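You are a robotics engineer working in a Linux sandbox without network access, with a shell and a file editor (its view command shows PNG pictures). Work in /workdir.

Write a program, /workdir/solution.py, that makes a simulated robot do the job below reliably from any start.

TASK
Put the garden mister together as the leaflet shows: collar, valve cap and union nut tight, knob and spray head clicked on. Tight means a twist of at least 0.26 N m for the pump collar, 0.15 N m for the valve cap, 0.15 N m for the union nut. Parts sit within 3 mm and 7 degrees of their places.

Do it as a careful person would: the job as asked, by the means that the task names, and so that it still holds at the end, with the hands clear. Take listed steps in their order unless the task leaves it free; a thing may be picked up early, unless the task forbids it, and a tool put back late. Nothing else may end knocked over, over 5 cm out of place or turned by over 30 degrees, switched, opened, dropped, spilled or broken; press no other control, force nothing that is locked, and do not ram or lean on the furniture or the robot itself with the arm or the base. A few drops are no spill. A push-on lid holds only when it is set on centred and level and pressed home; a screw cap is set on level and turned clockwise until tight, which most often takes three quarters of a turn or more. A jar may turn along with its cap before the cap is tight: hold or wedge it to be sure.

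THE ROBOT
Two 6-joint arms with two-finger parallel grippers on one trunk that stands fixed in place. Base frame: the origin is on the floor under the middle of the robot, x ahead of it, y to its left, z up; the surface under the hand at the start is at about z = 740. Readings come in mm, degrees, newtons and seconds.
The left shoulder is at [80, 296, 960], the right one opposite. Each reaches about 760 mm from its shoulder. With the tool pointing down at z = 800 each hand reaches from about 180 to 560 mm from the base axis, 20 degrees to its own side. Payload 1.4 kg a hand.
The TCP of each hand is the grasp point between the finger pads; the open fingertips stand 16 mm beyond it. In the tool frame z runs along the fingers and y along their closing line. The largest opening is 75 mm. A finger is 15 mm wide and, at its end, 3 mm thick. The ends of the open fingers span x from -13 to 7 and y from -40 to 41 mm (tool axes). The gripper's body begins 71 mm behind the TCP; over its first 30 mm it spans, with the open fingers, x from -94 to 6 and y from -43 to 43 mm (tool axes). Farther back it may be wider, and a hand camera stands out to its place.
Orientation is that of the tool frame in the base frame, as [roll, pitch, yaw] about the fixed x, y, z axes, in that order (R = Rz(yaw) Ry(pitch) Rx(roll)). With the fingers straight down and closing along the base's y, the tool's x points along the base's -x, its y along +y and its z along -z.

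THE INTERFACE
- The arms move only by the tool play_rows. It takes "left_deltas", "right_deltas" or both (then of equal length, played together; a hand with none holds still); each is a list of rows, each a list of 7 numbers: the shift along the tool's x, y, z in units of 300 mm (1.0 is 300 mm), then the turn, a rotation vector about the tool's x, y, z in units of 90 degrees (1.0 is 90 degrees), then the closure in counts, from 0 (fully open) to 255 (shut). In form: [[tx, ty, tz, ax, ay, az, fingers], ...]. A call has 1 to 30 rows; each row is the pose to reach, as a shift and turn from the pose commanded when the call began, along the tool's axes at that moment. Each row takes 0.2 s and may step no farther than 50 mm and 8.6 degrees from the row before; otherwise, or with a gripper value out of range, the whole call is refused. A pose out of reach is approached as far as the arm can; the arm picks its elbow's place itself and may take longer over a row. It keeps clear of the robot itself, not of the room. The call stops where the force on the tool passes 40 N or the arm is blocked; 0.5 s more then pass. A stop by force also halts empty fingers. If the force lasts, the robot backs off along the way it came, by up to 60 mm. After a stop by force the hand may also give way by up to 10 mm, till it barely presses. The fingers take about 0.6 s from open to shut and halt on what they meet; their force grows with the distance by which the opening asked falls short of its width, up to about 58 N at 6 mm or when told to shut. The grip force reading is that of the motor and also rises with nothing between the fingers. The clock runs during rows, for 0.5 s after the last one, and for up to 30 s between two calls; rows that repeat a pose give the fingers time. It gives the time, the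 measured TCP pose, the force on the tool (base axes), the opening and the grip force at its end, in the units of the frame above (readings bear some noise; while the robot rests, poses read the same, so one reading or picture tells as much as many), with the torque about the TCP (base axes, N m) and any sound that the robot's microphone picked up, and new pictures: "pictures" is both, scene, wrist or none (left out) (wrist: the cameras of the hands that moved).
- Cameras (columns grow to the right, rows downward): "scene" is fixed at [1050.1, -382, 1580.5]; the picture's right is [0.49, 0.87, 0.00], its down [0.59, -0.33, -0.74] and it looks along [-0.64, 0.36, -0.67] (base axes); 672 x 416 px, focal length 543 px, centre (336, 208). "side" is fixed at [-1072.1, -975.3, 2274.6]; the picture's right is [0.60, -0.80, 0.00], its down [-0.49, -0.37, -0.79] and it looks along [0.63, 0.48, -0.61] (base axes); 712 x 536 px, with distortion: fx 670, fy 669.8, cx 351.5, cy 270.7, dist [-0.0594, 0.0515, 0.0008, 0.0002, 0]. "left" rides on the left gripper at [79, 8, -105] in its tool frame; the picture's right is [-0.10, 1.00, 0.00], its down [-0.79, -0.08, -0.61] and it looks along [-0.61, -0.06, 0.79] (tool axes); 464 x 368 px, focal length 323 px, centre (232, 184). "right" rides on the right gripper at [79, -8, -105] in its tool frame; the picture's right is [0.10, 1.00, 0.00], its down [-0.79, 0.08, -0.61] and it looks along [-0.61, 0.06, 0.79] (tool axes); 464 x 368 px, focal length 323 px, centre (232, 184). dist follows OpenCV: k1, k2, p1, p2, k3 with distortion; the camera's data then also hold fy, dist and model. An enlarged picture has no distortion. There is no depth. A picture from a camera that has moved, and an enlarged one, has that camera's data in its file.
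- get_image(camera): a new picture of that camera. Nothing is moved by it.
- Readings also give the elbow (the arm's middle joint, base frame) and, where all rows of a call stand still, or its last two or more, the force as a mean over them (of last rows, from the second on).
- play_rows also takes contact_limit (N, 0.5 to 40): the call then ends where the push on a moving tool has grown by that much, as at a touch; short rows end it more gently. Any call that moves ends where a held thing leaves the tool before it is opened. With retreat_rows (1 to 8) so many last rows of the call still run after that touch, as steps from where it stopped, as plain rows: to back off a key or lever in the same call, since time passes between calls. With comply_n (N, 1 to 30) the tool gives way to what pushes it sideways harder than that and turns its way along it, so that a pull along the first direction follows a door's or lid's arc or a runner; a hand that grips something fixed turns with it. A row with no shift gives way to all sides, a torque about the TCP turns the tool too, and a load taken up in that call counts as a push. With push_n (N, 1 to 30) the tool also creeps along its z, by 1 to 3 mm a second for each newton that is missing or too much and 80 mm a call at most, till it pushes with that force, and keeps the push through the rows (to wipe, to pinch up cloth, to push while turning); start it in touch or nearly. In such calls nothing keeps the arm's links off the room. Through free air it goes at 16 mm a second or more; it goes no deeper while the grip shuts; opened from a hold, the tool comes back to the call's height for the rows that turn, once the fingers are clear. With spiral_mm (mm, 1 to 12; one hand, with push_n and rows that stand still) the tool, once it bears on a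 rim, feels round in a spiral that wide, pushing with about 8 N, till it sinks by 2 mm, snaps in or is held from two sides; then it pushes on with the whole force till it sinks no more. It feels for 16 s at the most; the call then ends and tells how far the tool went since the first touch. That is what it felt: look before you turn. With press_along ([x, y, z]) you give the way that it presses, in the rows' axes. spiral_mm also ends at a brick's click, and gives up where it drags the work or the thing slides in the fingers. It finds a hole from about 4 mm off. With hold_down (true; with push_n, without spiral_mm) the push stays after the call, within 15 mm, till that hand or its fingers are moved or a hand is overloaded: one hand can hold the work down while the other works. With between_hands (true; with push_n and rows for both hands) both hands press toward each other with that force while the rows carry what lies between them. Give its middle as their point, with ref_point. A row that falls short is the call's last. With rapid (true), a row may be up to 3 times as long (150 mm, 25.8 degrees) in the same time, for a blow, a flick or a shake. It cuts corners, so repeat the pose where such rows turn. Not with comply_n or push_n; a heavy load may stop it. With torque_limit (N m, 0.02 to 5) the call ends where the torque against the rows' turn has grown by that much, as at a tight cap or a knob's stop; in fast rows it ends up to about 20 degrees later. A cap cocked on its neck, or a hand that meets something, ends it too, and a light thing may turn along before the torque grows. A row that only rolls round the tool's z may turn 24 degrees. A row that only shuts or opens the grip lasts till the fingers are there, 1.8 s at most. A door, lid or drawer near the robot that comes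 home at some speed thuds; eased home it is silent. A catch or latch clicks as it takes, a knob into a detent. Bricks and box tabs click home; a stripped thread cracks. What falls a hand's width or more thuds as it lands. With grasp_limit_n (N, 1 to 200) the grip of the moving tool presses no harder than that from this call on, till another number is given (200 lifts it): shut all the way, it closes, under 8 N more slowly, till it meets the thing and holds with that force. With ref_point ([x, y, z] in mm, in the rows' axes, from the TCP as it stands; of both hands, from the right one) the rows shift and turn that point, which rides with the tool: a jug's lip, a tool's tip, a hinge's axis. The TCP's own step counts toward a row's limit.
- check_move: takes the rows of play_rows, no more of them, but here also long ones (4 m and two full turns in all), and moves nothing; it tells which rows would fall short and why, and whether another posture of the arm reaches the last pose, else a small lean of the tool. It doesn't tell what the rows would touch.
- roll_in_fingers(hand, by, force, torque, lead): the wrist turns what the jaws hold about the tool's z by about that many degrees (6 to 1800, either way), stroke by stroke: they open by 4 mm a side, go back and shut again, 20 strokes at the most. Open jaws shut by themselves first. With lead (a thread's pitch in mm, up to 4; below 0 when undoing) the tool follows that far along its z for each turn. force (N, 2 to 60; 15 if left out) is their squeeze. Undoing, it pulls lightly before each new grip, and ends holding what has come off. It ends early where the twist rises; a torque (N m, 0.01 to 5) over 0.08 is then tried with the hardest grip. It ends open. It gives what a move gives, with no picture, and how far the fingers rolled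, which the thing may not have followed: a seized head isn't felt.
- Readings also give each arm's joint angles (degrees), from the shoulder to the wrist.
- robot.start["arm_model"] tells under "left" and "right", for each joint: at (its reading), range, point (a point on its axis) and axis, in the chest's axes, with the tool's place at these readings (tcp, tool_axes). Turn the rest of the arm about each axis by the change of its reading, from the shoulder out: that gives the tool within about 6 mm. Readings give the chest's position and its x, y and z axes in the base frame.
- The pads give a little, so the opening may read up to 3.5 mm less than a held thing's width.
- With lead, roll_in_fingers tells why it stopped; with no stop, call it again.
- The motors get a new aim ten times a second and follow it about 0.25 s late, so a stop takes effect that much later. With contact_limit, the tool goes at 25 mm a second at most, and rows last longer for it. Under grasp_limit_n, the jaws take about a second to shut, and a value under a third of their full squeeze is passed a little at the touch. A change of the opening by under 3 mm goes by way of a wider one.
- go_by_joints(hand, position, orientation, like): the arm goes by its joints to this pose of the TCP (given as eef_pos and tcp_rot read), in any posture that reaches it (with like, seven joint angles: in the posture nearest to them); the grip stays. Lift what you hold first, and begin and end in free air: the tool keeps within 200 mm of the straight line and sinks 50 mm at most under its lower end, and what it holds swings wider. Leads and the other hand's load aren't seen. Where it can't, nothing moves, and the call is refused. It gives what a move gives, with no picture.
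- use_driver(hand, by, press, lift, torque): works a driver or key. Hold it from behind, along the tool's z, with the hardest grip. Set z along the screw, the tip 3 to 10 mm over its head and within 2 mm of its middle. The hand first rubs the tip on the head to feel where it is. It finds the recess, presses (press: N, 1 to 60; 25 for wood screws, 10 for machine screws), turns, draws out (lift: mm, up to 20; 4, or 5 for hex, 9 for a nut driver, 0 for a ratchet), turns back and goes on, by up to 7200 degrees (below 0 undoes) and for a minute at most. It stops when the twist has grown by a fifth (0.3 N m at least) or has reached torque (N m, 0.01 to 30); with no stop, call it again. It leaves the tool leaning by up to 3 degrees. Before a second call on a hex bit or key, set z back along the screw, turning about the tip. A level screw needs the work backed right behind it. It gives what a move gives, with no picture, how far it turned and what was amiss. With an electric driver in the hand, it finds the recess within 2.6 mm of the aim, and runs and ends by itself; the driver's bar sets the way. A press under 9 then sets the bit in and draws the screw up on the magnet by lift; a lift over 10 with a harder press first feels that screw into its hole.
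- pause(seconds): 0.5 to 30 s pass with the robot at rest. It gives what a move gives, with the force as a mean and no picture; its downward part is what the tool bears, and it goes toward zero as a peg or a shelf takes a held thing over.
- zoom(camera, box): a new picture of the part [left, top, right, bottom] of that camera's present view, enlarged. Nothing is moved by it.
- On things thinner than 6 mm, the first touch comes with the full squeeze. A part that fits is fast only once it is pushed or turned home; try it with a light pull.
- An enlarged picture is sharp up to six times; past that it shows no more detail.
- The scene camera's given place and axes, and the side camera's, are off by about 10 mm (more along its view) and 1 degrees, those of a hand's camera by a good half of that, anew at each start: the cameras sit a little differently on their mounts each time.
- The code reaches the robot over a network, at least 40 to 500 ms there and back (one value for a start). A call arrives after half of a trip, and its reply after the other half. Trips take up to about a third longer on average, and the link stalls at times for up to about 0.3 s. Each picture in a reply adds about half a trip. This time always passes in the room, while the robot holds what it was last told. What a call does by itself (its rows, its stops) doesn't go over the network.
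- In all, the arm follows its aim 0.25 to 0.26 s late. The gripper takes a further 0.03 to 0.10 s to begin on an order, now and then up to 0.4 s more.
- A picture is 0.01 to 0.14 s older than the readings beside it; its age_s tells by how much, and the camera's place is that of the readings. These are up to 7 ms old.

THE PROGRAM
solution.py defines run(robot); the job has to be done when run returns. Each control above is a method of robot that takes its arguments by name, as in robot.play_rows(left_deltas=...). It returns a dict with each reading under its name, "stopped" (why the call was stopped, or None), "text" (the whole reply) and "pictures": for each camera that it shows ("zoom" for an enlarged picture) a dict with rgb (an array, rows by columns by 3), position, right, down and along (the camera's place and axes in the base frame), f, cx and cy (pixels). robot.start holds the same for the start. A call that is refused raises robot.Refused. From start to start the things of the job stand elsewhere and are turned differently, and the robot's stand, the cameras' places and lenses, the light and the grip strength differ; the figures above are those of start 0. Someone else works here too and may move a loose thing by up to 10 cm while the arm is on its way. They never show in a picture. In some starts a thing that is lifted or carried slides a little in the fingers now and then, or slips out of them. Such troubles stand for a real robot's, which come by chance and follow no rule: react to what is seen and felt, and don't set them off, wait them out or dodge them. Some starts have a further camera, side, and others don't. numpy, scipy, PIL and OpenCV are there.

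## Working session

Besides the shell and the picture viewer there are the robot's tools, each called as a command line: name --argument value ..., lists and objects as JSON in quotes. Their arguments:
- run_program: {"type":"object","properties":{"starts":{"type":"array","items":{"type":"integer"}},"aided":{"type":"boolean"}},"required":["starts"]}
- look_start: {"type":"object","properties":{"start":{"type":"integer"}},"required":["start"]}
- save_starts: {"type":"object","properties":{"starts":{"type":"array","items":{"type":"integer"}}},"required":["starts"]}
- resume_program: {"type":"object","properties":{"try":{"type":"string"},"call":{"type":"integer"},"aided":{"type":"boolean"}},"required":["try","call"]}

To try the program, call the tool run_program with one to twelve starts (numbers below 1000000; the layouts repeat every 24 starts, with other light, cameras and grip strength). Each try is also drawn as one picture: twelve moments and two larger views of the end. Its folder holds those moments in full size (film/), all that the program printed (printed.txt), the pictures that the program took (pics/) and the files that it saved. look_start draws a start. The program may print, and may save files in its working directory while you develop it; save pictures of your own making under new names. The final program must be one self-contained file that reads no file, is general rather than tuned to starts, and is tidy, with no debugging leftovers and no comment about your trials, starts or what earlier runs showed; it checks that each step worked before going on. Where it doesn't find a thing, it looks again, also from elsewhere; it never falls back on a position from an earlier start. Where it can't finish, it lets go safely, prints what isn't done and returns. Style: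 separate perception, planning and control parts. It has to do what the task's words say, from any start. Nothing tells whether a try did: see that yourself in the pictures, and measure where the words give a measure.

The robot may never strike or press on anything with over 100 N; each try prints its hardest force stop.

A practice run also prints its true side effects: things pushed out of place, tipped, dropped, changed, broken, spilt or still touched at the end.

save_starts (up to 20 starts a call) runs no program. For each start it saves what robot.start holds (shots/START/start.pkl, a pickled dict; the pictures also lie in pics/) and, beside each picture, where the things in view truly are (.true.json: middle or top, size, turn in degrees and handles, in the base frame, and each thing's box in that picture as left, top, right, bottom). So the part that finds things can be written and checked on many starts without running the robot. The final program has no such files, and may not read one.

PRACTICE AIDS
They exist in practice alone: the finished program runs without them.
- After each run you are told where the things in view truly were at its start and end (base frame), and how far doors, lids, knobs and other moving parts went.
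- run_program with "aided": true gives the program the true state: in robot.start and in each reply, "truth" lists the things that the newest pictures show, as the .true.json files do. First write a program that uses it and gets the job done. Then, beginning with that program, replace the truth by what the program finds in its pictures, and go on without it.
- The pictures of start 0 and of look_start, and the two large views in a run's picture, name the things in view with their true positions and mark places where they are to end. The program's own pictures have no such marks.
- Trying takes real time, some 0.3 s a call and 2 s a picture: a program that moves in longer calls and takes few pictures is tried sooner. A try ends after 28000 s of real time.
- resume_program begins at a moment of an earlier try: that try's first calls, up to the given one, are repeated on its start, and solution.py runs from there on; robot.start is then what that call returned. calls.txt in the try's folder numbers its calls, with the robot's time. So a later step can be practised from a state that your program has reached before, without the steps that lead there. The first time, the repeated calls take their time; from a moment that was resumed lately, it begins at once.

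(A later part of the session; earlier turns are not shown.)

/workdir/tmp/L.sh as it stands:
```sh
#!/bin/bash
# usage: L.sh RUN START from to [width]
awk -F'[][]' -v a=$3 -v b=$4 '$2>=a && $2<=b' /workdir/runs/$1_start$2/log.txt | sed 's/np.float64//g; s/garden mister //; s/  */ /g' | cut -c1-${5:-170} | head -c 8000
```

run_program --starts '[25,26,27,29,30,31,34,35,37,38]' --aided false

```text
start 25: the program ran to its end; ended at 2149 s after 1239 calls; force stops 0; side effects: none; picture: runs/045_start25/film.png
truly, at the start (base frame, mm): garden mister tank middle [585.0, -3.0, 811.0], turned -78.0 degrees; neck seal middle [373.0, 171.0, 744.0], turned -173.0 degrees; pump barrel middle [426.0, 275.0, 794.0], turned -87.0 degrees; pump plunger middle [396.0, 104.0, 808.0], turned 147.0 degrees; guide bush middle [612.0, 498.0, 752.0], turned -20.0 degrees; valve pin middle [433.0, -66.0, 759.0], turned -114.0 degrees; valve spring middle [445.0, -171.0, 754.0], turned 118.0 degrees; dip tube middle [635.0, -220.0, 802.0], turned -90.0 degrees; riser pipe middle [451.0, 122.0, 777.0], turned -14.0 degrees; pump collar middle [407.0, 435.0, 759.0], turned -46.0 degrees; pump knob middle [490.0, 190.0, 755.0], turned -111.0 degrees; valve cap middle [379.0, 13.0, 751.0], turned 139.0 degrees; union nut middle [528.0, -482.0, 753.0], turned -30.0 degrees; spray head middle [803.0, -273.0, 755.0], turned -150.0 degrees; parts tray middle [535.0, 340.0, 746.0], turned -90.0 degrees; parts tray middle [535.0, -290.0, 757.0], turned -90.0 degrees
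truly, at the end (base frame, mm): garden mister tank middle [556.0, -7.0, 811.0], turned -82.0 degrees; neck seal middle [559.0, -33.0, 882.0], turned 139.0 degrees; pump barrel middle [559.0, -33.0, 845.0], turned -136.0 degrees; pump plunger middle [559.0, -33.0, 866.0], turned 122.0 degrees; guide bush middle [559.0, -33.0, 899.0], turned -109.0 degrees; valve pin middle [570.0, -100.0, 875.0], turned -130.0 degrees; valve spring middle [569.0, -100.0, 873.0], turned 21.0 degrees; dip tube middle [550.0, 34.0, 824.0], turned -73.0 degrees; riser pipe middle [550.0, 34.0, 914.0], turned 50.0 degrees; pump collar middle [559.0, -33.0, 886.0], turned 31.0 degrees; pump knob middle [559.0, -33.0, 933.0], turned -147.0 degrees; valve cap middle [569.0, -100.0, 876.0], turned -103.0 degrees; union nut middle [550.0, 34.0, 878.0], turned 173.0 degrees; spray head middle [538.0, 32.0, 952.0], turned -83.0 degrees; parts tray middle [535.0, 340.0, 746.0], turned -90.0 degrees; parts tray middle [535.0, -290.0, 757.0], turned -90.0 degrees
Trouble: the watching arm is in the way.
The mister is put together.

start 26: the program ran to its end; ended at 1836 s after 1056 calls; force stops 0; side effects: none; picture: runs/045_start26/film.png
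truly, at the start (base frame, mm): garden mister tank middle [518.0, -31.0, 811.0], turned -85.0 degrees; neck seal middle [551.0, 233.0, 748.0], turned 152.0 degrees; pump barrel middle [433.0, 473.0, 790.0], turned -135.0 degrees; pump plunger middle [391.0, 303.0, 811.0], turned 125.0 degrees; guide bush middle [336.0, -40.0, 752.0], turned -175.0 degrees; valve pin middle [358.0, -111.0, 759.0], turned -105.0 degrees; valve spring middle [385.0, -36.0, 750.0], turned 85.0 degrees; dip tube middle [585.0, -270.0, 802.0], turned -90.0 degrees; riser pipe middle [472.0, -188.0, 777.0], turned 29.0 degrees; pump collar middle [353.0, 61.0, 755.0], turned 77.0 degrees; pump knob middle [306.0, 327.0, 755.0], turned 17.0 degrees; valve cap middle [679.0, -488.0, 751.0], turned 5.0 degrees; union nut middle [482.0, -420.0, 757.0], turned 58.0 degrees; spray head middle [537.0, -416.0, 759.0], turned -157.0 degrees; parts tray middle [485.0, -340.0, 757.0], turned -90.0 degrees; parts tray middle [485.0, 290.0, 746.0], turned -90.0 degrees
truly, at the end (base frame, mm): garden mister tank middle [507.0, -38.0, 811.0], turned -85.0 degrees; neck seal middle [509.0, -65.0, 882.0], turned 135.0 degrees; pump barrel middle [508.0, -65.0, 845.0], turned -147.0 degrees; pump plunger middle [509.0, -64.0, 866.0], turned 72.0 degrees; guide bush middle [508.0, -65.0, 899.0], turned 163.0 degrees; valve pin middle [514.0, -132.0, 875.0], turned -125.0 degrees; valve spring middle [514.0, -132.0, 873.0], turned -5.0 degrees; dip tube middle [503.0, 4.0, 824.0], turned -94.0 degrees; riser pipe middle [503.0, 4.0, 914.0], turned 12.0 degrees; pump collar middle [509.0, -64.0, 886.0], turned -159.0 degrees; pump knob middle [509.0, -64.0, 933.0], turned -33.0 degrees; valve cap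 middle [514.0, -132.0, 876.0], turned -169.0 degrees; union nut middle [503.0, 4.0, 878.0], turned -75.0 degrees; spray head middle [491.0, 3.0, 952.0], turned -86.0 degrees; parts tray middle [485.0, -340.0, 757.0], turned -90.0 degrees; parts tray middle [485.0, 290.0, 746.0], turned -90.0 degrees
The mister is put together.

start 27: the program ran to its end; ended at 1595 s after 1007 calls; force stops 0; side effects: none; picture: runs/045_start27/film.png
truly, at the start (base frame, mm): garden mister tank middle [504.0, 45.0, 811.0], turned 98.0 degrees; neck seal middle [365.0, 228.0, 744.0], turned -113.0 degrees; pump barrel middle [338.0, 521.0, 794.0], turned 172.0 degrees; pump plunger middle [508.0, 470.0, 811.0], turned 96.0 degrees; guide bush middle [324.0, 33.0, 752.0], turned 166.0 degrees; valve pin middle [376.0, 154.0, 759.0], turned -47.0 degrees; valve spring middle [588.0, -222.0, 754.0], turned 118.0 degrees; dip tube middle [596.0, -182.0, 802.0], turned -92.0 degrees; riser pipe middle [480.0, -222.0, 781.0], turned -178.0 degrees; pump collar middle [364.0, 378.0, 759.0], turned 150.0 degrees; pump knob middle [504.0, 239.0, 755.0], turned 85.0 degrees; valve cap middle [293.0, -258.0, 751.0], turned 167.0 degrees; union nut middle [298.0, -59.0, 753.0], turned -103.0 degrees; spray head middle [526.0, -153.0, 759.0], turned 163.0 degrees; parts tray middle [494.0, -249.0, 757.0], turned -92.0 degrees; parts tray middle [477.0, 439.0, 746.0], turned -85.0 degrees
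truly, at the end (base frame, mm): garden mister tank middle [504.0, 49.0, 811.0], turned 95.0 degrees; neck seal middle [502.0, 75.0, 882.0], turned -118.0 degrees; pump barrel middle [502.0, 75.0, 845.0], turned 96.0 degrees; pump plunger middle [502.0, 75.0, 866.0], turned 46.0 degrees; guide bush middle [502.0, 75.0, 899.0], turned -164.0 degrees; valve pin middle [496.0, 143.0, 875.0], turned 15.0 degrees; valve spring middle [495.0, 142.0, 873.0], turned 72.0 degrees; dip tube middle [508.0, 8.0, 824.0], turned -34.0 degrees; riser pipe middle [508.0, 8.0, 914.0], turned -158.0 degrees; pump collar middle [502.0, 75.0, 886.0], turned -80.0 degrees; pump knob middle [502.0, 75.0, 933.0], turned 135.0 degrees; valve cap middle [496.0, 143.0, 876.0], turned 5.0 degrees; union nut middle [508.0, 7.0, 878.0], turned 89.0 degrees; spray head middle [521.0, 9.0, 952.0], turned 96.0 degrees; parts tray middle [477.0, 439.0, 746.0], turned -85.0 degrees; parts tray middle [494.0, -249.0, 757.0], turned -92.0 degrees
Trouble: the valve spring is not where it was.
The mister is put together.

start 29: the program ran to its end; ended at 1857 s after 1235 calls; force stops 0; side effects: none; picture: runs/045_start29/film.png
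truly, at the start (base frame, mm): garden mister tank middle [552.0, -37.0, 811.0], turned 74.0 degrees; neck seal middle [337.0, 277.0, 748.0], turned -16.0 degrees; pump barrel middle [615.0, 220.0, 794.0], turned -152.0 degrees; pump plunger middle [456.0, 299.0, 811.0], turned 176.0 degrees; guide bush middle [394.0, 22.0, 752.0], turned -152.0 degrees; valve pin middle [643.0, -506.0, 759.0], turned -40.0 degrees; valve spring middle [291.0, -270.0, 750.0], turned -66.0 degrees; dip tube middle [585.0, -270.0, 802.0], turned -90.0 degrees; riser pipe middle [469.0, -223.0, 781.0], turned -166.0 degrees; pump collar middle [515.0, 393.0, 759.0], turned 64.0 degrees; pump knob middle [461.0, 188.0, 759.0], turned -16.0 degrees; valve cap middle [378.0, -52.0, 751.0], turned -44.0 degrees; union nut middle [548.0, -324.0, 757.0], turned 173.0 degrees; spray head middle [406.0, -397.0, 759.0], turned 117.0 degrees; parts tray middle [485.0, -340.0, 757.0], turned -90.0 degrees; parts tray middle [473.0, 297.0, 746.0], turned -90.0 degrees
truly, at the end (base frame, mm): garden mister tank middle [544.0, -33.0, 811.0], turned 77.0 degrees; neck seal middle [549.0, -8.0, 882.0], turned -59.0 degrees; pump barrel middle [549.0, -8.0, 845.0], turned -169.0 degrees; pump plunger middle [549.0, -8.0, 866.0], turned 126.0 degrees; guide bush middle [549.0, -8.0, 899.0], turned -133.0 degrees; valve pin middle [566.0, 58.0, 875.0], turned 22.0 degrees; dip tube middle [534.0, -74.0, 824.0], turned -30.0 degrees; riser pipe middle [534.0, -74.0, 914.0], turned -155.0 degrees; pump collar middle [550.0, -8.0, 886.0], turned 144.0 degrees; pump knob middle [549.0, -8.0, 933.0], turned -45.0 degrees; valve cap middle [566.0, 58.0, 876.0], turned 153.0 degrees; union nut middle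 [534.0, -74.0, 878.0], turned 8.0 degrees; spray head middle [546.0, -77.0, 952.0], turned 77.0 degrees; parts tray middle [485.0, -340.0, 757.0], turned -90.0 degrees; parts tray middle [473.0, 297.0, 746.0], turned -90.0 degrees
Trouble: the union nut is not where it was.
The mister is put together.

start 30: the program ran to its end; ended at 2295 s after 1317 calls; force stops 0; side effects: none; picture: runs/045_start30/film.png
truly, at the start (base frame, mm): garden mister tank middle [568.0, 52.0, 811.0], turned -91.0 degrees; neck seal middle [458.0, 197.0, 744.0], turned -87.0 degrees; pump barrel middle [701.0, 366.0, 794.0], turned -76.0 degrees; pump plunger middle [673.0, -65.0, 808.0], turned -170.0 degrees; guide bush middle [445.0, 342.0, 756.0], turned -72.0 degrees; valve pin middle [582.0, -349.0, 763.0], turned 21.0 degrees; valve spring middle [404.0, -256.0, 750.0], turned 108.0 degrees; dip tube middle [685.0, -170.0, 802.0], turned -90.0 degrees; riser pipe middle [433.0, -354.0, 781.0], turned 1.0 degrees; pump collar middle [499.0, 509.0, 759.0], turned 46.0 degrees; pump knob middle [510.0, 317.0, 759.0], turned 49.0 degrees; valve cap middle [446.0, -272.0, 755.0], turned 2.0 degrees; union nut middle [480.0, -349.0, 757.0], turned 131.0 degrees; spray head middle [446.0, -172.0, 759.0], turned -135.0 degrees; parts tray middle [585.0, -240.0, 757.0], turned -90.0 degrees; parts tray middle [573.0, 414.0, 746.0], turned -93.0 degrees
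truly, at the end (base frame, mm): garden mister tank middle [559.0, 55.0, 811.0], turned -93.0 degrees; pump barrel middle [557.0, 29.0, 845.0], turned -110.0 degrees; pump plunger middle [558.0, 29.0, 866.0], turned -163.0 degrees; guide bush middle [557.0, 29.0, 899.0], turned -129.0 degrees; valve pin middle [554.0, -39.0, 875.0], turned 41.0 degrees; valve spring middle [554.0, -40.0, 873.0], turned -173.0 degrees; dip tube middle [561.0, 96.0, 824.0], turned -69.0 degrees; riser pipe middle [561.0, 96.0, 914.0], turned 9.0 degrees; pump collar middle [558.0, 28.0, 886.0], turned 153.0 degrees; pump knob middle [558.0, 29.0, 933.0], turned -14.0 degrees; valve cap middle [554.0, -39.0, 876.0], turned -151.0 degrees; union nut middle [561.0, 96.0, 878.0], turned 27.0 degrees; spray head middle [549.0, 97.0, 952.0], turned -94.0 degrees; parts tray middle [573.0, 414.0, 746.0], turned -93.0 degrees
Trouble: the watching arm is in the way.
Trouble: the left arm was stopped on its way.
Trouble: the pump barrel and the tank do not show as expected.
Trouble: the pump barrel and the tank do not show as expected.
Trouble: the pump barrel and the tank do not show as expected.
Trouble: the pump barrel and the tank do not show as expected.
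Trouble: the pump barrel and the tank do not show as expected.
Trouble: the pump barrel and the tank do not show as expected.
The mister is put together.

start 31: the program ran to its end; ended at 1847 s after 1237 calls; force stops 0; side effects: none; picture: runs/045_start31/film.png
truly, at the start (base frame, mm): garden mister tank middle [532.0, 22.0, 811.0], turned -172.0 degrees; neck seal middle [329.0, 62.0, 744.0], turned -148.0 degrees; pump barrel middle [587.0, 220.0, 790.0], turned 3.0 degrees; pump plunger middle [299.0, 196.0, 808.0], turned -20.0 degrees; guide bush middle [492.0, 504.0, 756.0], turned -39.0 degrees; valve pin middle [374.0, -330.0, 763.0], turned -33.0 degrees; valve spring middle [438.0, -417.0, 750.0], turned 93.0 degrees; dip tube middle [573.0, -152.0, 802.0], turned -88.0 degrees; riser pipe middle [305.0, -15.0, 777.0], turned 80.0 degrees; pump collar middle [366.0, 427.0, 759.0], turned -111.0 degrees; pump knob middle [571.0, 523.0, 759.0], turned 13.0 degrees; valve cap middle [560.0, -252.0, 755.0], turned 95.0 degrees; union nut middle [538.0, -326.0, 757.0], turned -168.0 degrees; spray head middle [448.0, -324.0, 759.0], turned 116.0 degrees; parts tray middle [476.0, -226.0, 757.0], turned -88.0 degrees; parts tray middle [482.0, 404.0, 746.0], turned -88.0 degrees
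truly, at the end (base frame, mm): garden mister tank middle [539.0, 15.0, 811.0], turned 178.0 degrees; neck seal middle [513.0, 15.0, 882.0], turned -144.0 degrees; pump barrel middle [513.0, 15.0, 845.0], turned -35.0 degrees; pump plunger middle [513.0, 15.0, 866.0], turned -62.0 degrees; guide bush middle [513.0, 15.0, 899.0], turned -123.0 degrees; valve pin middle [445.0, 18.0, 875.0], turned 18.0 degrees; valve spring middle [445.0, 18.0, 873.0], turned -175.0 degrees; dip tube middle [580.0, 13.0, 824.0], turned -56.0 degrees; riser pipe middle [580.0, 13.0, 914.0], turned 97.0 degrees; pump collar middle [513.0, 16.0, 886.0], turned 34.0 degrees; pump knob middle [513.0, 15.0, 933.0], turned -39.0 degrees; valve cap middle [445.0, 18.0, 876.0], turned -74.0 degrees; union nut middle [581.0, 13.0, 878.0], turned 69.0 degrees; spray head middle [581.0, 25.0, 952.0], turned 176.0 degrees; parts tray middle [482.0, 406.0, 746.0], turned -88.0 degrees; parts tray middle [476.0, -226.0, 757.0], turned -88.0 degrees
Trouble: the valve spring is not where it was.
The mister is put together.

start 34: the program ran to its end; ended at 1769 s after 1199 calls; force stops 0; side effects: none; picture: runs/045_start34/film.png
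truly, at the start (base frame, mm): garden mister tank middle [479.0, 29.0, 811.0], turned 155.0 degrees; neck seal middle [531.0, 433.0, 748.0], turned -101.0 degrees; pump barrel middle [628.0, 397.0, 794.0], turned -81.0 degrees; pump plunger middle [658.0, 77.0, 808.0], turned -132.0 degrees; guide bush middle [554.0, 363.0, 756.0], turned -75.0 degrees; valve pin middle [514.0, -130.0, 759.0], turned -147.0 degrees; valve spring middle [373.0, -137.0, 750.0], turned -29.0 degrees; dip tube middle [615.0, -229.0, 802.0], turned -88.0 degrees; riser pipe middle [457.0, -117.0, 777.0], turned 57.0 degrees; pump collar middle [491.0, 277.0, 759.0], turned 77.0 degrees; pump knob middle [785.0, 340.0, 755.0], turned 69.0 degrees; valve cap middle [663.0, -321.0, 755.0], turned 76.0 degrees; union nut middle [373.0, -220.0, 757.0], turned 35.0 degrees; spray head middle [554.0, -225.0, 759.0], turned -7.0 degrees; parts tray middle [518.0, -303.0, 757.0], turned -88.0 degrees; parts tray middle [523.0, 365.0, 746.0], turned -92.0 degrees
truly, at the end (base frame, mm): garden mister tank middle [473.0, 21.0, 811.0], turned 135.0 degrees; neck seal middle [455.0, 39.0, 882.0], turned -120.0 degrees; pump barrel middle [455.0, 39.0, 845.0], turned -148.0 degrees; pump plunger middle [455.0, 39.0, 866.0], turned -164.0 degrees; guide bush middle [455.0, 39.0, 899.0], turned -142.0 degrees; valve pin middle [407.0, 87.0, 875.0], turned -137.0 degrees; valve spring middle [407.0, 87.0, 873.0], turned 13.0 degrees; dip tube middle [502.0, -10.0, 824.0], turned -83.0 degrees; riser pipe middle [502.0, -10.0, 914.0], turned 40.0 degrees; pump collar middle [455.0, 39.0, 886.0], turned -109.0 degrees; pump knob middle [455.0, 39.0, 933.0], turned 35.0 degrees; valve cap middle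 [407.0, 87.0, 876.0], turned -122.0 degrees; union nut middle [503.0, -9.0, 878.0], turned -170.0 degrees; spray head middle [511.0, -1.0, 951.0], turned 134.0 degrees; parts tray middle [523.0, 365.0, 746.0], turned -92.0 degrees; parts tray middle [518.0, -303.0, 757.0], turned -88.0 degrees
Trouble: the watching arm is in the way.
Trouble: the pump barrel and the tank do not show as expected.
Trouble: the pump barrel and the tank do not show as expected.
Trouble: the pump barrel and the tank do not show as expected.
Trouble: the pump barrel and the tank do not show as expected.
Trouble: the pump barrel and the tank do not show as expected.
The mister is put together.

start 35: the program ran to its end; ended at 1680 s after 1073 calls; force stops 0; side effects: none; picture: runs/045_start35/film.png
truly, at the start (base frame, mm): garden mister tank middle [455.0, 101.0, 811.0], turned -93.0 degrees; neck seal middle [331.0, 174.0, 744.0], turned -27.0 degrees; pump barrel middle [586.0, 340.0, 794.0], turned -74.0 degrees; pump plunger middle [566.0, 237.0, 808.0], turned -27.0 degrees; guide bush middle [662.0, 63.0, 752.0], turned 160.0 degrees; valve pin middle [366.0, -319.0, 763.0], turned 85.0 degrees; valve spring middle [321.0, -147.0, 754.0], turned -68.0 degrees; dip tube middle [564.0, -150.0, 802.0], turned -87.0 degrees; riser pipe middle [352.0, -41.0, 777.0], turned -121.0 degrees; pump collar middle [379.0, 492.0, 759.0], turned -91.0 degrees; pump knob middle [307.0, 265.0, 755.0], turned 102.0 degrees; valve cap middle [373.0, -394.0, 751.0], turned 31.0 degrees; union nut middle [532.0, -305.0, 757.0], turned -27.0 degrees; spray head middle [629.0, -176.0, 759.0], turned 92.0 degrees; parts tray middle [485.0, 400.0, 746.0], turned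 -87.0 degrees; parts tray middle [468.0, -225.0, 757.0], turned -87.0 degrees
truly, at the end (base frame, mm): garden mister tank middle [450.0, 100.0, 811.0], turned -95.0 degrees; neck seal middle [447.0, 74.0, 882.0], turned -116.0 degrees; pump barrel middle [447.0, 75.0, 845.0], turned -145.0 degrees; pump plunger middle [447.0, 75.0, 866.0], turned -53.0 degrees; guide bush middle [447.0, 75.0, 899.0], turned 179.0 degrees; valve pin middle [442.0, 7.0, 875.0], turned 135.0 degrees; valve spring middle [442.0, 7.0, 873.0], turned -22.0 degrees; dip tube middle [453.0, 142.0, 824.0], turned -36.0 degrees; riser pipe middle [454.0, 142.0, 914.0], turned -109.0 degrees; pump collar middle [448.0, 75.0, 886.0], turned -46.0 degrees; pump knob middle [447.0, 75.0, 933.0], turned 11.0 degrees; valve cap middle [442.0, 7.0, 876.0], turned -113.0 degrees; union nut middle [453.0, 142.0, 878.0], turned -166.0 degrees; spray head middle [441.0, 143.0, 952.0], turned -95.0 degrees; parts tray middle [485.0, 400.0, 746.0], turned -87.0 degrees; parts tray middle [468.0, -225.0, 757.0], turned -87.0 degrees
Trouble: the valve spring is not where it was.
Trouble: there is no free way for the arm.
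The mister is put together.

start 37: the program ran to its end; ended at 2357 s after 1180 calls; force stops 0; side effects: none; picture: runs/045_start37/film.png
truly, at the start (base frame, mm): garden mister tank middle [564.0, -28.0, 811.0], turned -92.0 degrees; neck seal middle [381.0, 15.0, 744.0], turned -163.0 degrees; pump barrel middle [502.0, 287.0, 794.0], turned -136.0 degrees; pump plunger middle [551.0, 206.0, 811.0], turned -123.0 degrees; guide bush middle [303.0, 233.0, 754.0], turned 144.0 degrees; valve pin middle [524.0, -256.0, 763.0], turned -79.0 degrees; valve spring middle [561.0, -346.0, 754.0], turned -45.0 degrees; dip tube middle [583.0, -268.0, 802.0], turned -85.0 degrees; riser pipe middle [390.0, -152.0, 777.0], turned 113.0 degrees; pump collar middle [372.0, 373.0, 759.0], turned 38.0 degrees; pump knob middle [702.0, 388.0, 755.0], turned 31.0 degrees; valve cap middle [426.0, -49.0, 751.0], turned 104.0 degrees; union nut middle [616.0, -442.0, 757.0], turned 106.0 degrees; spray head middle [365.0, -334.0, 759.0], turned 99.0 degrees; parts tray middle [489.0, -346.0, 757.0], turned -85.0 degrees; parts tray middle [485.0, 290.0, 746.0], turned -90.0 degrees
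truly, at the end (base frame, mm): garden mister tank middle [557.0, -24.0, 811.0], turned -92.0 degrees; neck seal middle [556.0, -50.0, 882.0], turned 145.0 degrees; pump barrel middle [555.0, -50.0, 845.0], turned -131.0 degrees; pump plunger middle [555.0, -49.0, 866.0], turned -146.0 degrees; guide bush middle [555.0, -49.0, 899.0], turned 115.0 degrees; valve pin middle [554.0, -118.0, 875.0], turned -92.0 degrees; valve spring middle [554.0, -117.0, 873.0], turned -66.0 degrees; dip tube middle [559.0, 18.0, 824.0], turned -35.0 degrees; riser pipe middle [559.0, 18.0, 914.0], turned 134.0 degrees; pump collar middle [556.0, -50.0, 886.0], turned -122.0 degrees; pump knob middle [555.0, -49.0, 933.0], turned 14.0 degrees; valve cap middle [554.0, -118.0, 876.0], turned -150.0 degrees; union nut middle [558.0, 18.0, 878.0], turned -6.0 degrees; spray head middle [546.0, 18.0, 952.0], turned -93.0 degrees; parts tray middle [489.0, -346.0, 757.0], turned -85.0 degrees; parts tray middle [485.0, 290.0, 746.0], turned -90.0 degrees
Trouble: the watching arm is in the way.
The mister is put together.

start 38: the program ran to its end; ended at 1646 s after 1031 calls; force stops 0; side effects: none; picture: runs/045_start38/film.png
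truly, at the start (base frame, mm): garden mister tank middle [513.0, 30.0, 811.0], turned 89.0 degrees; neck seal middle [335.0, 254.0, 748.0], turned -78.0 degrees; pump barrel middle [501.0, 437.0, 794.0], turned -6.0 degrees; pump plunger middle [511.0, 313.0, 811.0], turned -58.0 degrees; guide bush middle [300.0, -21.0, 752.0], turned -84.0 degrees; valve pin middle [475.0, -351.0, 763.0], turned 50.0 degrees; valve spring middle [448.0, -141.0, 750.0], turned -93.0 degrees; dip tube middle [535.0, -220.0, 802.0], turned -90.0 degrees; riser pipe middle [249.0, -377.0, 777.0], turned 120.0 degrees; pump collar middle [345.0, 370.0, 759.0], turned -79.0 degrees; pump knob middle [284.0, 447.0, 759.0], turned 118.0 degrees; valve cap middle [454.0, -278.0, 755.0], turned -36.0 degrees; union nut middle [542.0, -266.0, 757.0], turned -166.0 degrees; spray head middle [284.0, -469.0, 755.0], turned -119.0 degrees; parts tray middle [435.0, 340.0, 746.0], turned -90.0 degrees; parts tray middle [435.0, -290.0, 757.0], turned -90.0 degrees
truly, at the end (base frame, mm): garden mister tank middle [521.0, 30.0, 811.0], turned 86.0 degrees; neck seal middle [522.0, 56.0, 882.0], turned -51.0 degrees; pump barrel middle [522.0, 57.0, 845.0], turned -63.0 degrees; pump plunger middle [522.0, 57.0, 866.0], turned -88.0 degrees; guide bush middle [522.0, 56.0, 899.0], turned -54.0 degrees; valve pin middle [527.0, 124.0, 875.0], turned 91.0 degrees; valve spring middle [527.0, 124.0, 873.0], turned -104.0 degrees; dip tube middle [518.0, -11.0, 824.0], turned -23.0 degrees; riser pipe middle [518.0, -11.0, 914.0], turned -122.0 degrees; pump collar middle [523.0, 56.0, 886.0], turned -12.0 degrees; pump knob middle [522.0, 57.0, 933.0], turned -5.0 degrees; valve cap middle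 [527.0, 124.0, 876.0], turned 130.0 degrees; union nut middle [518.0, -12.0, 878.0], turned 2.0 degrees; spray head middle [531.0, -12.0, 952.0], turned 87.0 degrees; parts tray middle [435.0, 340.0, 746.0], turned -90.0 degrees; parts tray middle [435.0, -290.0, 757.0], turned -90.0 degrees
The mister is put together.
```

```bash
cd /workdir; cp -r src tmp/src_045b; for s in 25 30 34 37 35; do echo "== $s"; grep -E "=====|TROUBLE|SEARCH|PUTDOWN|!!|HOLD" runs/045_start$s/log.txt | grep -v "changed by as much" | grep -B3 -A2 -E "TROUBLE" | cut -c1-200; done
```

```text
== 25
[656] ===== pump barrel ('right', 55, 0, -3.0, True) at [414.5 274.  793.6] tilt 0 true () 2s
[692] ===== pump plunger ('right', 50, 0, -1.7, True) at [381.7 104.3 807.6] tilt 0 true () 0s
[744]   !! None ['right hand out of reach, approached as far as the arm can: row 6 (row 6: the arm would meet the other arm; short by 5.0 mm and 0.0 degrees)']
[744] TROUBLE the watching arm is in the way ()
[785] ===== guide bush ('left', 50, 0, -2.6, True) at [601.8 499.1 751.5] tilt 0 true () 1s
[854] ===== pump collar ('left', 0, 0, -0.3, False) at [395.6 436.5 758.7] tilt 0 true () 3s
== 30
[241] HOLD left H5 w 17.6 [-0.1  0.1  0.2] () ()
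[360] ===== dip tube ('right', 60, 0, -3.6, True) at [ 680.9 -165.4  802.2] tilt 0 true () 1s
[408]   !! None ['right hand out of reach, approached as far as the arm can: row 2 (row 2: the arm would meet the other arm; short by 6.0 mm and 0.0 degrees)']
[408] TROUBLE the watching arm is in the way ()
[427]   !! None ['left hand out of reach, approached as far as the arm can: row 4 (row 4: the arm would meet the other arm; short by 12.0 mm and 2.0 degrees)']
[429] TROUBLE the left arm was stopped on its way ()
[490] ===== riser pipe ('right', 50, 0, -2.0, True) at [ 432.6 -349.9  780.6] tilt 0 true () 1s
[528] ===== union nut ('right', 50, 0, -3.8, True) at [ 479.4 -345.1  756.3] tilt 0 true () 1s
[589] HOLD right P-0.6 w 0.0 [-1.3 -0.1 14.7] () ()
[715] ===== neck seal ('left', 40, 0, -2.0, True) at [451.4 202.1 744.2] tilt 0 true () 2s
[752] ===== pump barrel ('left', 50, 0, -2.9, True) at [691.9 373.7 793.6] tilt 0 true () 1s
[776] TROUBLE the pump barrel and the tank do not show as expected ()
[792] TROUBLE the pump barrel and the tank do not show as expected ()
[809] TROUBLE the pump barrel and the tank do not show as expected ()
[826] TROUBLE the pump barrel and the tank do not show as expected ()
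[873] TROUBLE the pump barrel and the tank do not show as expected ()
[897] TROUBLE the pump barrel and the tank do not show as expected ()
[902] PUTDOWN left [460. 200. 740.] tilt 0
[913] ===== pump barrel ('right', 50, 0, -2.8, True) at [466.4 197.4 789.7] tilt 0 true () 2s
== 34
[190] HOLD right P-0.6 w 0.0 [-0.5  0.1 15.2] () ()
[282] ===== dip tube ('right', 45, 0, -2.3, True) at [ 614.  -232.3  802.1] tilt 0 true () 1s
[319]   !! None ['right hand out of reach, approached as far as the arm can: row 11 (row 11: the arm would meet the other arm; short by 5.0 mm and 0.0 degrees)']
[319] TROUBLE the watching arm is in the way ()
[351] ===== riser pipe ('left', 35, 0, -1.2, True) at [ 454.6 -119.2  776.6] tilt 0 true () 0s
[395] ===== union nut ('right', 35, 0, -3.1, True) at [ 371.6 -224.6  756.5] tilt 0 true () 4s
[451] HOLD left P-0.6 w 0.0 [-1.  -0.3 16.8] () ()
[583] ===== neck seal ('left', 20, 0, -1.5, True) at [530.7 433.  748.2] tilt 0 true () 3s
[656] ===== pump barrel ('left', 30, 0, -2.2, True) at [627.3 395.9 793.5] tilt 0 true () 2s
[679] TROUBLE the pump barrel and the tank do not show as expected ()
[694] TROUBLE the pump barrel and the tank do not show as expected ()
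[710] TROUBLE the pump barrel and the tank do not show as expected ()
[726] TROUBLE the pump barrel and the tank do not show as expected ()
[741] TROUBLE the pump barrel and the tank do not show as expected ()
[777] ===== pump plunger ('left', 45, 0, -1.6, True) at [656.   75.2 807.4] tilt 0 true () 1s
[840] ===== guide bush ('left', 25, 0, -1.3, True) at [554.2 362.6 755.5] tilt 0 true () 1s
== 37
[190] HOLD left H-5 w 17.6 [ 2.7 -1.   1.3] () ()
[302] ===== dip tube ('right', 50, 0, -3.1, True) at [ 572.7 -267.4  802.1] tilt 0 true () 1s
[363]   !! None ['right hand out of reach, approached as far as the arm can: row 6 (row 6: the arm would meet the other arm; short by 4.0 mm and 0.0 degrees)']
[363] TROUBLE the watching arm is in the way ()
[421] ===== riser pipe ('left', 40, 0, -1.3, True) at [ 380.  -149.   776.6] tilt 0 true () 0s
[460] ===== union nut ('right', 45, 0, -1.8, True) at [ 603.7 -442.5  756.4] tilt 0 true () 1s
== 35
[55] ===== valve pin ('right', 25, 0, -0.9, True) at [ 367.3 -319.2  762.8] tilt 0 true () 5s
[102] ===== valve spring ('right', 20, 0, -2.6, True) at [ 320.2 -146.2  753.6] tilt 0 true () 12s
[109] TROUBLE the valve spring is not where it was ()
[114] SEARCH ['valve spring'] missing [] 4 calls 3s true ()
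[114] ===== valve spring ('left', 30, 0, -1.4, True) at [ 352.  -200.4  753.6] tilt 0 true () 2s
[163] ===== valve cap ('right', 25, 0, -0.9, True) at [ 373.9 -394.7  750.5] tilt 0 true () 1s
[205] HOLD left H5 w 17.6 [0.2 0.4 1.1] () ()
[320] ===== dip tube ('right', 50, 0, -3.1, True) at [ 565.3 -146.9  801.9] tilt 0 true () 2s
[352] TROUBLE there is no free way for the arm ()
[423] ===== riser pipe ('left', 20, 0, -0.7, True) at [351.4 -39.2 776.6] tilt 0 true () 1s
[463] ===== union nut ('right', 50, 0, -1.7, True) at [ 532.8 -303.7  756.3] tilt 0 true () 1s
```

View /workdir/runs/045_start30/film.png

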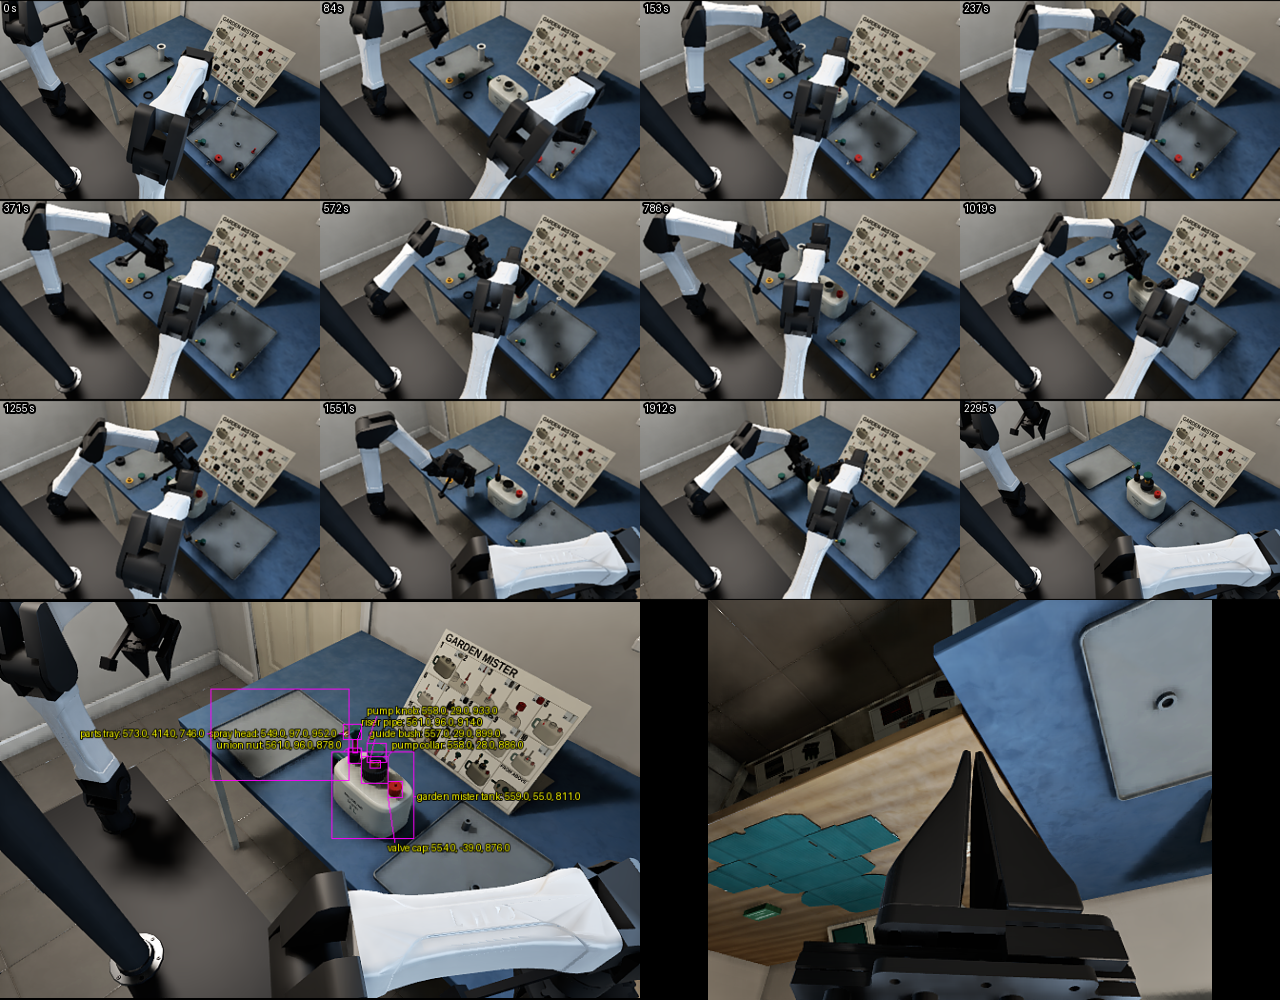

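```bash
cd /workdir; tmp/L.sh 045 30 752 900 230; echo; tmp/L.sh 045 34 656 776 230
```

```text
[752] SEAT neck seal 0.48/1.0 [ 1.2 -1.8 2. ] true () () 
[752] DONE neck seal 77s clock 1267.6 tank () 
[752] checkpoint seal
[752] ===== pump barrel ('left', 50, 0, -2.9, True) at [691.9 373.7 793.6] tilt 0 true () 1s
[754] inspect left pump barrel [691.9 373.7 744. ] 0.72/0.8 [1.6 0.6 1. ]
[756] inspect left pump barrel [693.5 374.2 745. ] 0.70/0.8 [-0.1 -1.6 0.1]
[762] grip left 49.9 {'grasp_limit_n': 25} 26.1 [1.8 1.3 1.7]
[764] load pump barrel 0.68/0.7 0.68/0.7 [-1.6 -0.2 1.5] [-0.1 1.5 0.1] w 49.9 true ()
[767] WATCH pump barrel ['left', 'right'] None
[768] load pump barrel 0.62/0.7 0.62/0.7 [-0.3 0.2 0.2] [ 0. -0. -0.1] w 49.9 true ()
[770] align None left 0.61/0.7 right 0.47/0.8 [0. 0. 0. 0. 0. 0.] [ 0.7 -0.2 -2.6 -0.7 -0.1 0.7] [ 0.1 0.2 -0.1 0.1 -0.1 0. ]
[776] align 899.5 left 0.73/0.1 right 0.33/0.4 0.76/0.2 MISS [-0.4 1.5 -0. -0.1 -0.1 -0. ] [ 0.7 -0.9 -2.4 -0.6 -0. 0.7] [ 0.4 0.1 -0.2 0.1 -0.2 -0. ]
[776] TROUBLE the pump barrel and the tank do not show as expected ()
[780] inspect right tank [560.7 35.5 740. ] 0.39/0.8 [ 0.2 -0.5 1.2]
[781] load pump barrel 0.62/0.7 0.62/0.7 [-0.2 -0.2 0.2] [-0. -0. 0.] w 49.9 true ()
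[784] WATCH pump barrel ['left', 'right'] None
[785] load pump barrel 0.59/0.7 0.58/0.7 [-0.1 0.3 2.5] [-0.1 2.2 0.1] w 49.9 true ()
[787] align None left 0.63/0.7 right 0.45/0.8 0.55/0.8 [ 1.5 -0.1 0.3 -0.1 -0.6 -0.1] [ 1. -0.4 -1.2 -0.3 0.5 0.8] [ 1.2 0.3 -0.1 0.2 -0.8 -0. ]
[792] align 895.7 left 0.63/0.1 right 0.38/0.5 0.69/0.2 MISS [ 1.3 0.7 1. -0.1 -0.6 0.1] [ 1. -0.3 -1.3 -0.3 0.5 0.7] [ 1.1 0.1 0.2 0.1 -0.9 0.1]
[792] TROUBLE the pump barrel and the tank do not show as expected ()
[796] inspect right tank [561.3 34. 740. ] 0.42/0.8 [-2.9 0.2 2.7]
[797] load pump barrel 0.58/0.7 0.58/0.7 [-0.5 -0. 0.2] [ 0.1 -0. -0.1] w 49.9 true ()
[800] WATCH pump barrel ['left', 'right'] None
[801] load pump barrel 0.60/0.7 0.60/0.7 [ 0.6 -0.2 -0.8] [ 0. -0.1 -0. ] w 49.9 true ()
[803] align None left 0.63/0.7 right 0.42/0.7 0.56/0.9 [-0.1 2.8 -0.2 -0.2 -0.6 -0.1] [-2.5 -2.2 -2.1 -0.6 0.3 0.5] [ 1. 0.3 -0.1 0.2 -0.8 -0. ]
[809] align 895.9 left 0.65/0.1 right 0.35/0.4 0.72/0.2 MISS [-1.1 1.1 -0.1 -0.3 -0.6 0.1] [-2.4 -1.5 -2.4 -0.5 0.3 0.5] [ 1.2 0.3 -0.2 0.1 -1.1 0.1]
[809] TROUBLE the pump barrel and the tank do not show as expected ()
[813] inspect right tank [558.3 32.4 740. ] 0.38/0.8 [1.1 2. 2. ]
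[814] load pump barrel 0.60/0.7 0.59/0.7 [ 0.2 0.1 -2. ] [ 0. -2. -0.] w 49.9 true ()
[817] WATCH pump barrel ['left', 'right'] None
[818] load pump barrel 0.62/0.7 0.62/0.7 [-0.2 -0.1 -0.2] [-0. -0. 0.1] w 49.9 true ()
[820] align None left 0.63/0.7 right 0.48/0.8 [0. 0. 0. 0. 0. 0.] [-0.6 -0.4 -2.2 -0.6 -0. 0.1] [-0. 0.1 -0.1 0.1 -0.1 0. ]
[826] align 899.5 left 0.60/0.1 right 0.35/0.4 0.73/0.2 MISS [-0.8 1.7 -0. -0.1 -0.1 -0. ] [-0.6 -1.1 -2. -0.5 0. 0.1] [ 0.1 -0.1 -0.2 -0. -0. -0. ]
[826] TROUBLE the pump barrel and the tank do not show as expected ()
[830] inspect right tank [559.5 33.8 740. ] 0.42/0.8 [-1.3 0.3 2.8]
[831] load pump barrel 0.62/0.7 0.61/0.7 [-0.1 -0.1 0.5] [-0. -0. 0.] w 49.9 true ()
[834] WATCH pump barrel ['left', 'right'] None
[835] load pump barrel 0.64/0.7 0.64/0.7 [0.1 0. 0.1] [-0. 0. 0.] w 49.9 true ()
[837] align None left 0.63/0.7 right 0.46/0.9 0.72/1.0 [-2.3 2.4 -0.2 -0. 0. 0. ] [-1.4 -1.5 -1.7 -0.3 0.1 0.2] [ 0.3 0.1 0.3 0.1 -0.1 0. ]
[843] align 896.6 left 0.64/0.1 right 0.44/0.5 0.75/0.3 [-2. 2.7 -0.6 -0.1 -0.1 -0.1] [-1.5 -0.8 -1.9 -0.3 0.1 0.3] [ 0.1 0.1 0.3 0. 0. -0. ]
[849] align 896.6 left 0.65/0.1 right 0.42/0.6 0.78/0.3 [-1.9 2.9 -0. -0.1 -0.2 -0. ] [-1.6 -0.7 -1.9 -0.3 0.1 0.3] [ 0.1 0.2 0.4 0.1 0. -0.1]
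[855] align 896.6 left 0.67/0.1 right 0.41/0.6 0.80/0.3 [-1.4 3. -0.1 -0.1 -0.2 0.1] [-1.7 -0.9 -1.9 -0.3 0.1 0.3] [-0.1 0.1 0.5 0.1 0.1 -0.1]
[860] align 896.6 left 0.69/0.1 right 0.42/0.6 0.81/0.3 [-2. 2.6 -0.5 -0. -0.1 -0. ] [-1.7 -0.7 -2. -0.3 0.1 0.3] [-0. -0.1 0.4 0. 0. -0.1]
[865] WATCH pump barrel ['left', 'right'] 2.22
[867] align None left 0.76/0.0 0.60/0.7 right 0.53/0.9 0.62/0.8 [-2.4 -1.2 -0.1 -0. -0.2 0.6] [-3.7 0.1 -2.3 -0.3 0.2 0.3] [-0.6 -0. 0.8 0. 0. -0.1]
[873] align 892.2 left 0.67/0.1 right 0.34/0.3 0.71/0.2 MISS [-2.3 -1.2 -0. -0.1 -0.3 0.7] [-4.3 -0. -2.2 -0.3 0.2 0.3] [-0.7 -0.1 0.9 0. 0.1 -0. ]
[873] TROUBLE the pump barrel and the tank do not show as expected ()
[878] inspect right tank [558.1 32.3 740. ] 0.43/0.8 [ 1.5 -0.8 2.4]
[879] load pump barrel 0.61/0.7 0.53/0.7 [-0.1 0.1 2.4] [-0. 2.3 0. ] w 49.9 true ()
[882] WATCH pump barrel ['left', 'right'] None
[883] load pump barrel 0.60/0.7 0.58/0.7 [ 0. -0.1 -2.4] [ 0. -2.2 -0. ] w 49.9 true ()
[885] align None left 0.62/0.7 right 0.49/0.8 [0. 0. 0. 0. 0. 0.] [-0.4 -3. -2.5 -0.4 -0. 0.2] [ 0.3 0.1 -0.1 0. -0.1 0. ]
[891] align 899.5 left 0.64/0.1 right 0.39/0.4 0.73/0.2 [-1.1 0. -0.9 -0.1 -0.1 -0. ] [-0.3 -2.8 -2.8 -0.5 0.1 0.2] [ 0.2 0.1 -0.2 0.1 -0.1 -0. ]
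[897] align 899.5 left 0.62/0.1 right 0.37/0.4 0.76/0.2 MISS [-1. 0. -0.4 -0. -0.1 0. ] [-0.4 -3.1 -2.5 -0.3 0. 0.2] [ 0.2 0.2 -0.1 0.1 -0.1 0. ]
[897] TROUBLE the pump barrel and the tank do not show as expected ()

[656] SEAT neck seal 0.57/1.0 [-0.1 -0.1 0.7] true () () 
[656] DONE neck seal 131s clock 971.0 tank () 
[656] checkpoint seal
[656] ===== pump barrel ('left', 30, 0, -2.2, True) at [627.3 395.9 793.5] tilt 0 true () 2s
[658] inspect left pump barrel [627.3 395.9 744. ] 0.75/0.9 [-0.5 0.2 0.2]
[660] inspect left pump barrel [627.1 396.1 744.2] 0.76/0.9 [-0.4 1.6 -0.5]
[666] grip left 49.1 {'grasp_limit_n': 25} 24.6 [ 1.4 -0.2 3.1]
[668] load pump barrel 0.82/0.9 0.81/0.9 [-0. 0. 0.2] [ 0. 0.4 -0. ] w 49.1 true ()
[670] WATCH pump barrel ['left', 'right'] None
[671] load pump barrel 0.82/0.9 0.83/0.8 [-1. 0.7 0.4] [-0. -0.3 0. ] w 49.1 true ()
[673] align None left 0.81/0.9 right 0.40/0.8 0.53/0.9 [-1.2 -1.8 -2.4 0.2 0.1 0. ] [-0.9 2.6 -0.9 -0.5 -0. -1.8] [ 0.6 0.1 -0.8 -0. 0.2 -0. ]
[679] align 896.1 left 0.80/0.2 right 0.33/0.3 0.80/0.2 MISS [-1.3 -1.6 -2.2 0.3 0.2 0.3] [-0.9 2.6 -0.9 -0.5 -0.1 -1.9] [ 0.5 -0.1 0.3 -0.1 0.2 -0. ]
[679] TROUBLE the pump barrel and the tank do not show as expected ()
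[683] inspect right tank [448.5 33.5 740. ] 0.42/1.0 [-3.4 -7.4 3.2]
[684] load pump barrel 0.82/0.9 0.82/0.9 [ 0.6 -0.2 -0.2] [ 0.1 0.1 -0. ] w 49.1 true ()
[686] WATCH pump barrel ['left', 'right'] None
[687] load pump barrel 0.76/0.9 0.76/0.9 [-0.3 -0. 0.4] [ 0. -0.1 -0. ] w 49.1 true ()
[689] align None left 0.77/0.9 right 0.45/0.8 0.50/0.9 [ 1.6 -2.4 -2.4 0.4 -0.1 -0. ] [-0.4 -3.3 -2.3 -0.7 -0. 0.9] [ 1. 0.2 -1.1 0.1 -0. -0. ]
[694] align 895.9 left 0.80/0.2 right 0.36/0.3 0.89/0.2 MISS [-0. -4.4 -3.2 0.4 -0.1 0.1] [-0.1 -2.9 -2.5 -0.6 -0. 0.8] [ 0.9 -0.1 0. 0. 0. -0.1]
[694] TROUBLE the pump barrel and the tank do not show as expected ()
[698] inspect right tank [446.6 24.8 740. ] 0.44/1.0 [-1.6 0.1 3.4]
[699] load pump barrel 0.76/0.9 0.76/0.9 [ 0.2 -0.2 -0.1] [-0. 0. 0.] w 49.1 true ()
[701] WATCH pump barrel ['left', 'right'] None
[702] load pump barrel 0.75/0.9 0.75/0.9 [-0.1 0. 0.1] [-0. -0. 0.] w 49.1 true ()
[704] align None left 0.76/0.9 right 0.45/0.9 0.52/0.9 [ 2.7 -2.8 -2.7 -0.1 0.2 -0. ] [-0.3 -3.8 -2. -0.2 -0.3 0.5] [ 0.9 0.1 -1.4 -0.1 0. 0. ]
[710] align 895.9 left 0.81/0.2 right 0.37/0.3 0.89/0.2 MISS [ 0.9 -4.3 -3.4 -0.1 0.3 0.2] [-0. -3.4 -2.2 -0.2 -0.3 0.4] [ 1. 0.3 -0. 0. 0. -0. ]
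[710] TROUBLE the pump barrel and the tank do not show as expected ()
[714] inspect right tank [446.5 23.8 740. ] 0.44/1.0 [-1.4 1. 3.4]
[715] load pump barrel 0.78/0.9 0.78/0.9 [-0. -0.1 -0.3] [ 0. 0. -0.] w 49.1 true ()
[717] WATCH pump barrel ['left', 'right'] None
[718] load pump barrel 0.75/0.9 0.75/0.9 [0.1 0.1 0.4] [ 0. 0. -0.] w 49.1 true ()
[720] align None left 0.76/0.9 right 0.44/0.9 0.50/0.9 [ 2.7 -2.6 -2.6 -0.1 0.2 -0. ] [-0.2 -3.9 -2.4 -0.2 -0.3 0.5] [ 1. 0.1 -1.3 -0. -0. 0. ]
[726] align 895.9 left 0.84/0.2 right 0.37/0.3 0.87/0.2 MISS [ 0. -5.1 -3.7 -0. 0.2 0.2] [ 0.2 -3.3 -2.7 -0.3 -0.3 0.4] [ 1.2 0.3 0. 0. 0. -0.1]
[726] TROUBLE the pump barrel and the tank do not show as expected ()
[730] inspect right tank [446.5 23.9 740. ] 0.45/1.0 [-1.8 1.3 3.4]
[731] load pump barrel 0.78/0.9 0.78/0.9 [ 0.1 -0. -0.1] [-0.1 -0. 0. ] w 49.1 true ()
[733] WATCH pump barrel ['left', 'right'] None
[734] load pump barrel 0.77/0.9 0.77/0.9 [-0.1 -0.2 -0. ] [ 0.1 -0.1 -0. ] w 49.1 true ()
[736] align None left 0.76/0.9 right 0.45/0.9 0.51/0.9 [ 1.7 -3.1 -2.8 -0.1 0.2 -0. ] [-0.9 -3.4 -2.5 -0.3 -0.2 0.5] [ 1. 0.1 -1.3 -0. 0. 0. ]
[741] align 895.9 left 0.82/0.2 right 0.37/0.3 0.89/0.2 MISS [-0.3 -4.8 -3.4 0. 0.2 0.2] [-0.5 -3. -2.8 -0.3 -0.3 0.4] [ 0.9 0.1 -0.1 -0. 0. -0.1]
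[741] TROUBLE the pump barrel and the tank do not show as expected ()
[745] inspect right tank [446.2 24.1 740. ] 0.44/1.0 [-1. 0.7 3.4]
[746] load pump barrel 0.78/0.9 0.78/0.9 [ 0.2 0.1 -0.6] [-0. 0.1 0. ] w 49.1 true ()
[748] WATCH pump barrel ['left', 'right'] None
[749] load pump barrel 0.84/0.9 0.84/0.8 [-0.4 0.3 0.2] [-0. 0. 0.] w 49.1 true ()
[751] align None left 0.83/0.8 right 0.47/1.0 0.49/0.9 [-2.2 -3.3 -2.6 0.4 -0.1 0. ] [ 0.3 -3.9 -2.7 -0.5 -0.2 -0.3] [ 0.6 0.1 -0.9 0. 0.1 -0. ]
[755] align 895.6 left 0.71/0.1 0.92/0.2 right 0.46/0.4 0.63/0.2 [-2.4 -8.9 -2. 0.4 -0.1 0.8] [ 0.2 -4.8 -2.5 -0.6 -0.3 -0.5] [ 0.7 0.1 0.2 0.1 -0. -0. ]
[761] align 895.6 left 0.69/0.1 0.92/0.2 right 0.44/0.4 0.59/0.2 [-1.3 -8.7 -1.8 0.4 -0.2 0.9] [ 0.2 -4.8 -2.4 -0.6 -0.2 -0.6] [0.4 0. 0.6 0. 0.1 0.2]
[766] align 895.6 left 0.72/0.1 0.94/0.2 right 0.44/0.4 0.63/0.2 [-1.6 -8.6 -1.9 0.3 -0.3 1.2] [ 0.3 -4.6 -2.5 -0.6 -0.2 -0.6] [0.8 0.1 0.3 0. 0.1 0.1]
[771] feel sink 142 short -0.7 doubt 0.29 F [-0.1 0.1 -0.4] M [0.05, 0.01, -0.01] w 49.1 g 24.1
[772] feel sink 54 short 3.0 doubt 0.28 F [-0.6 1.2 3.7] M [-0.07, 0.01, 0.0] w 49.1 g 25.4
[776] inspect left tank [446.7 23.8 740. ] 0.46/0.8 [2.2 7.7 3. ]
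```

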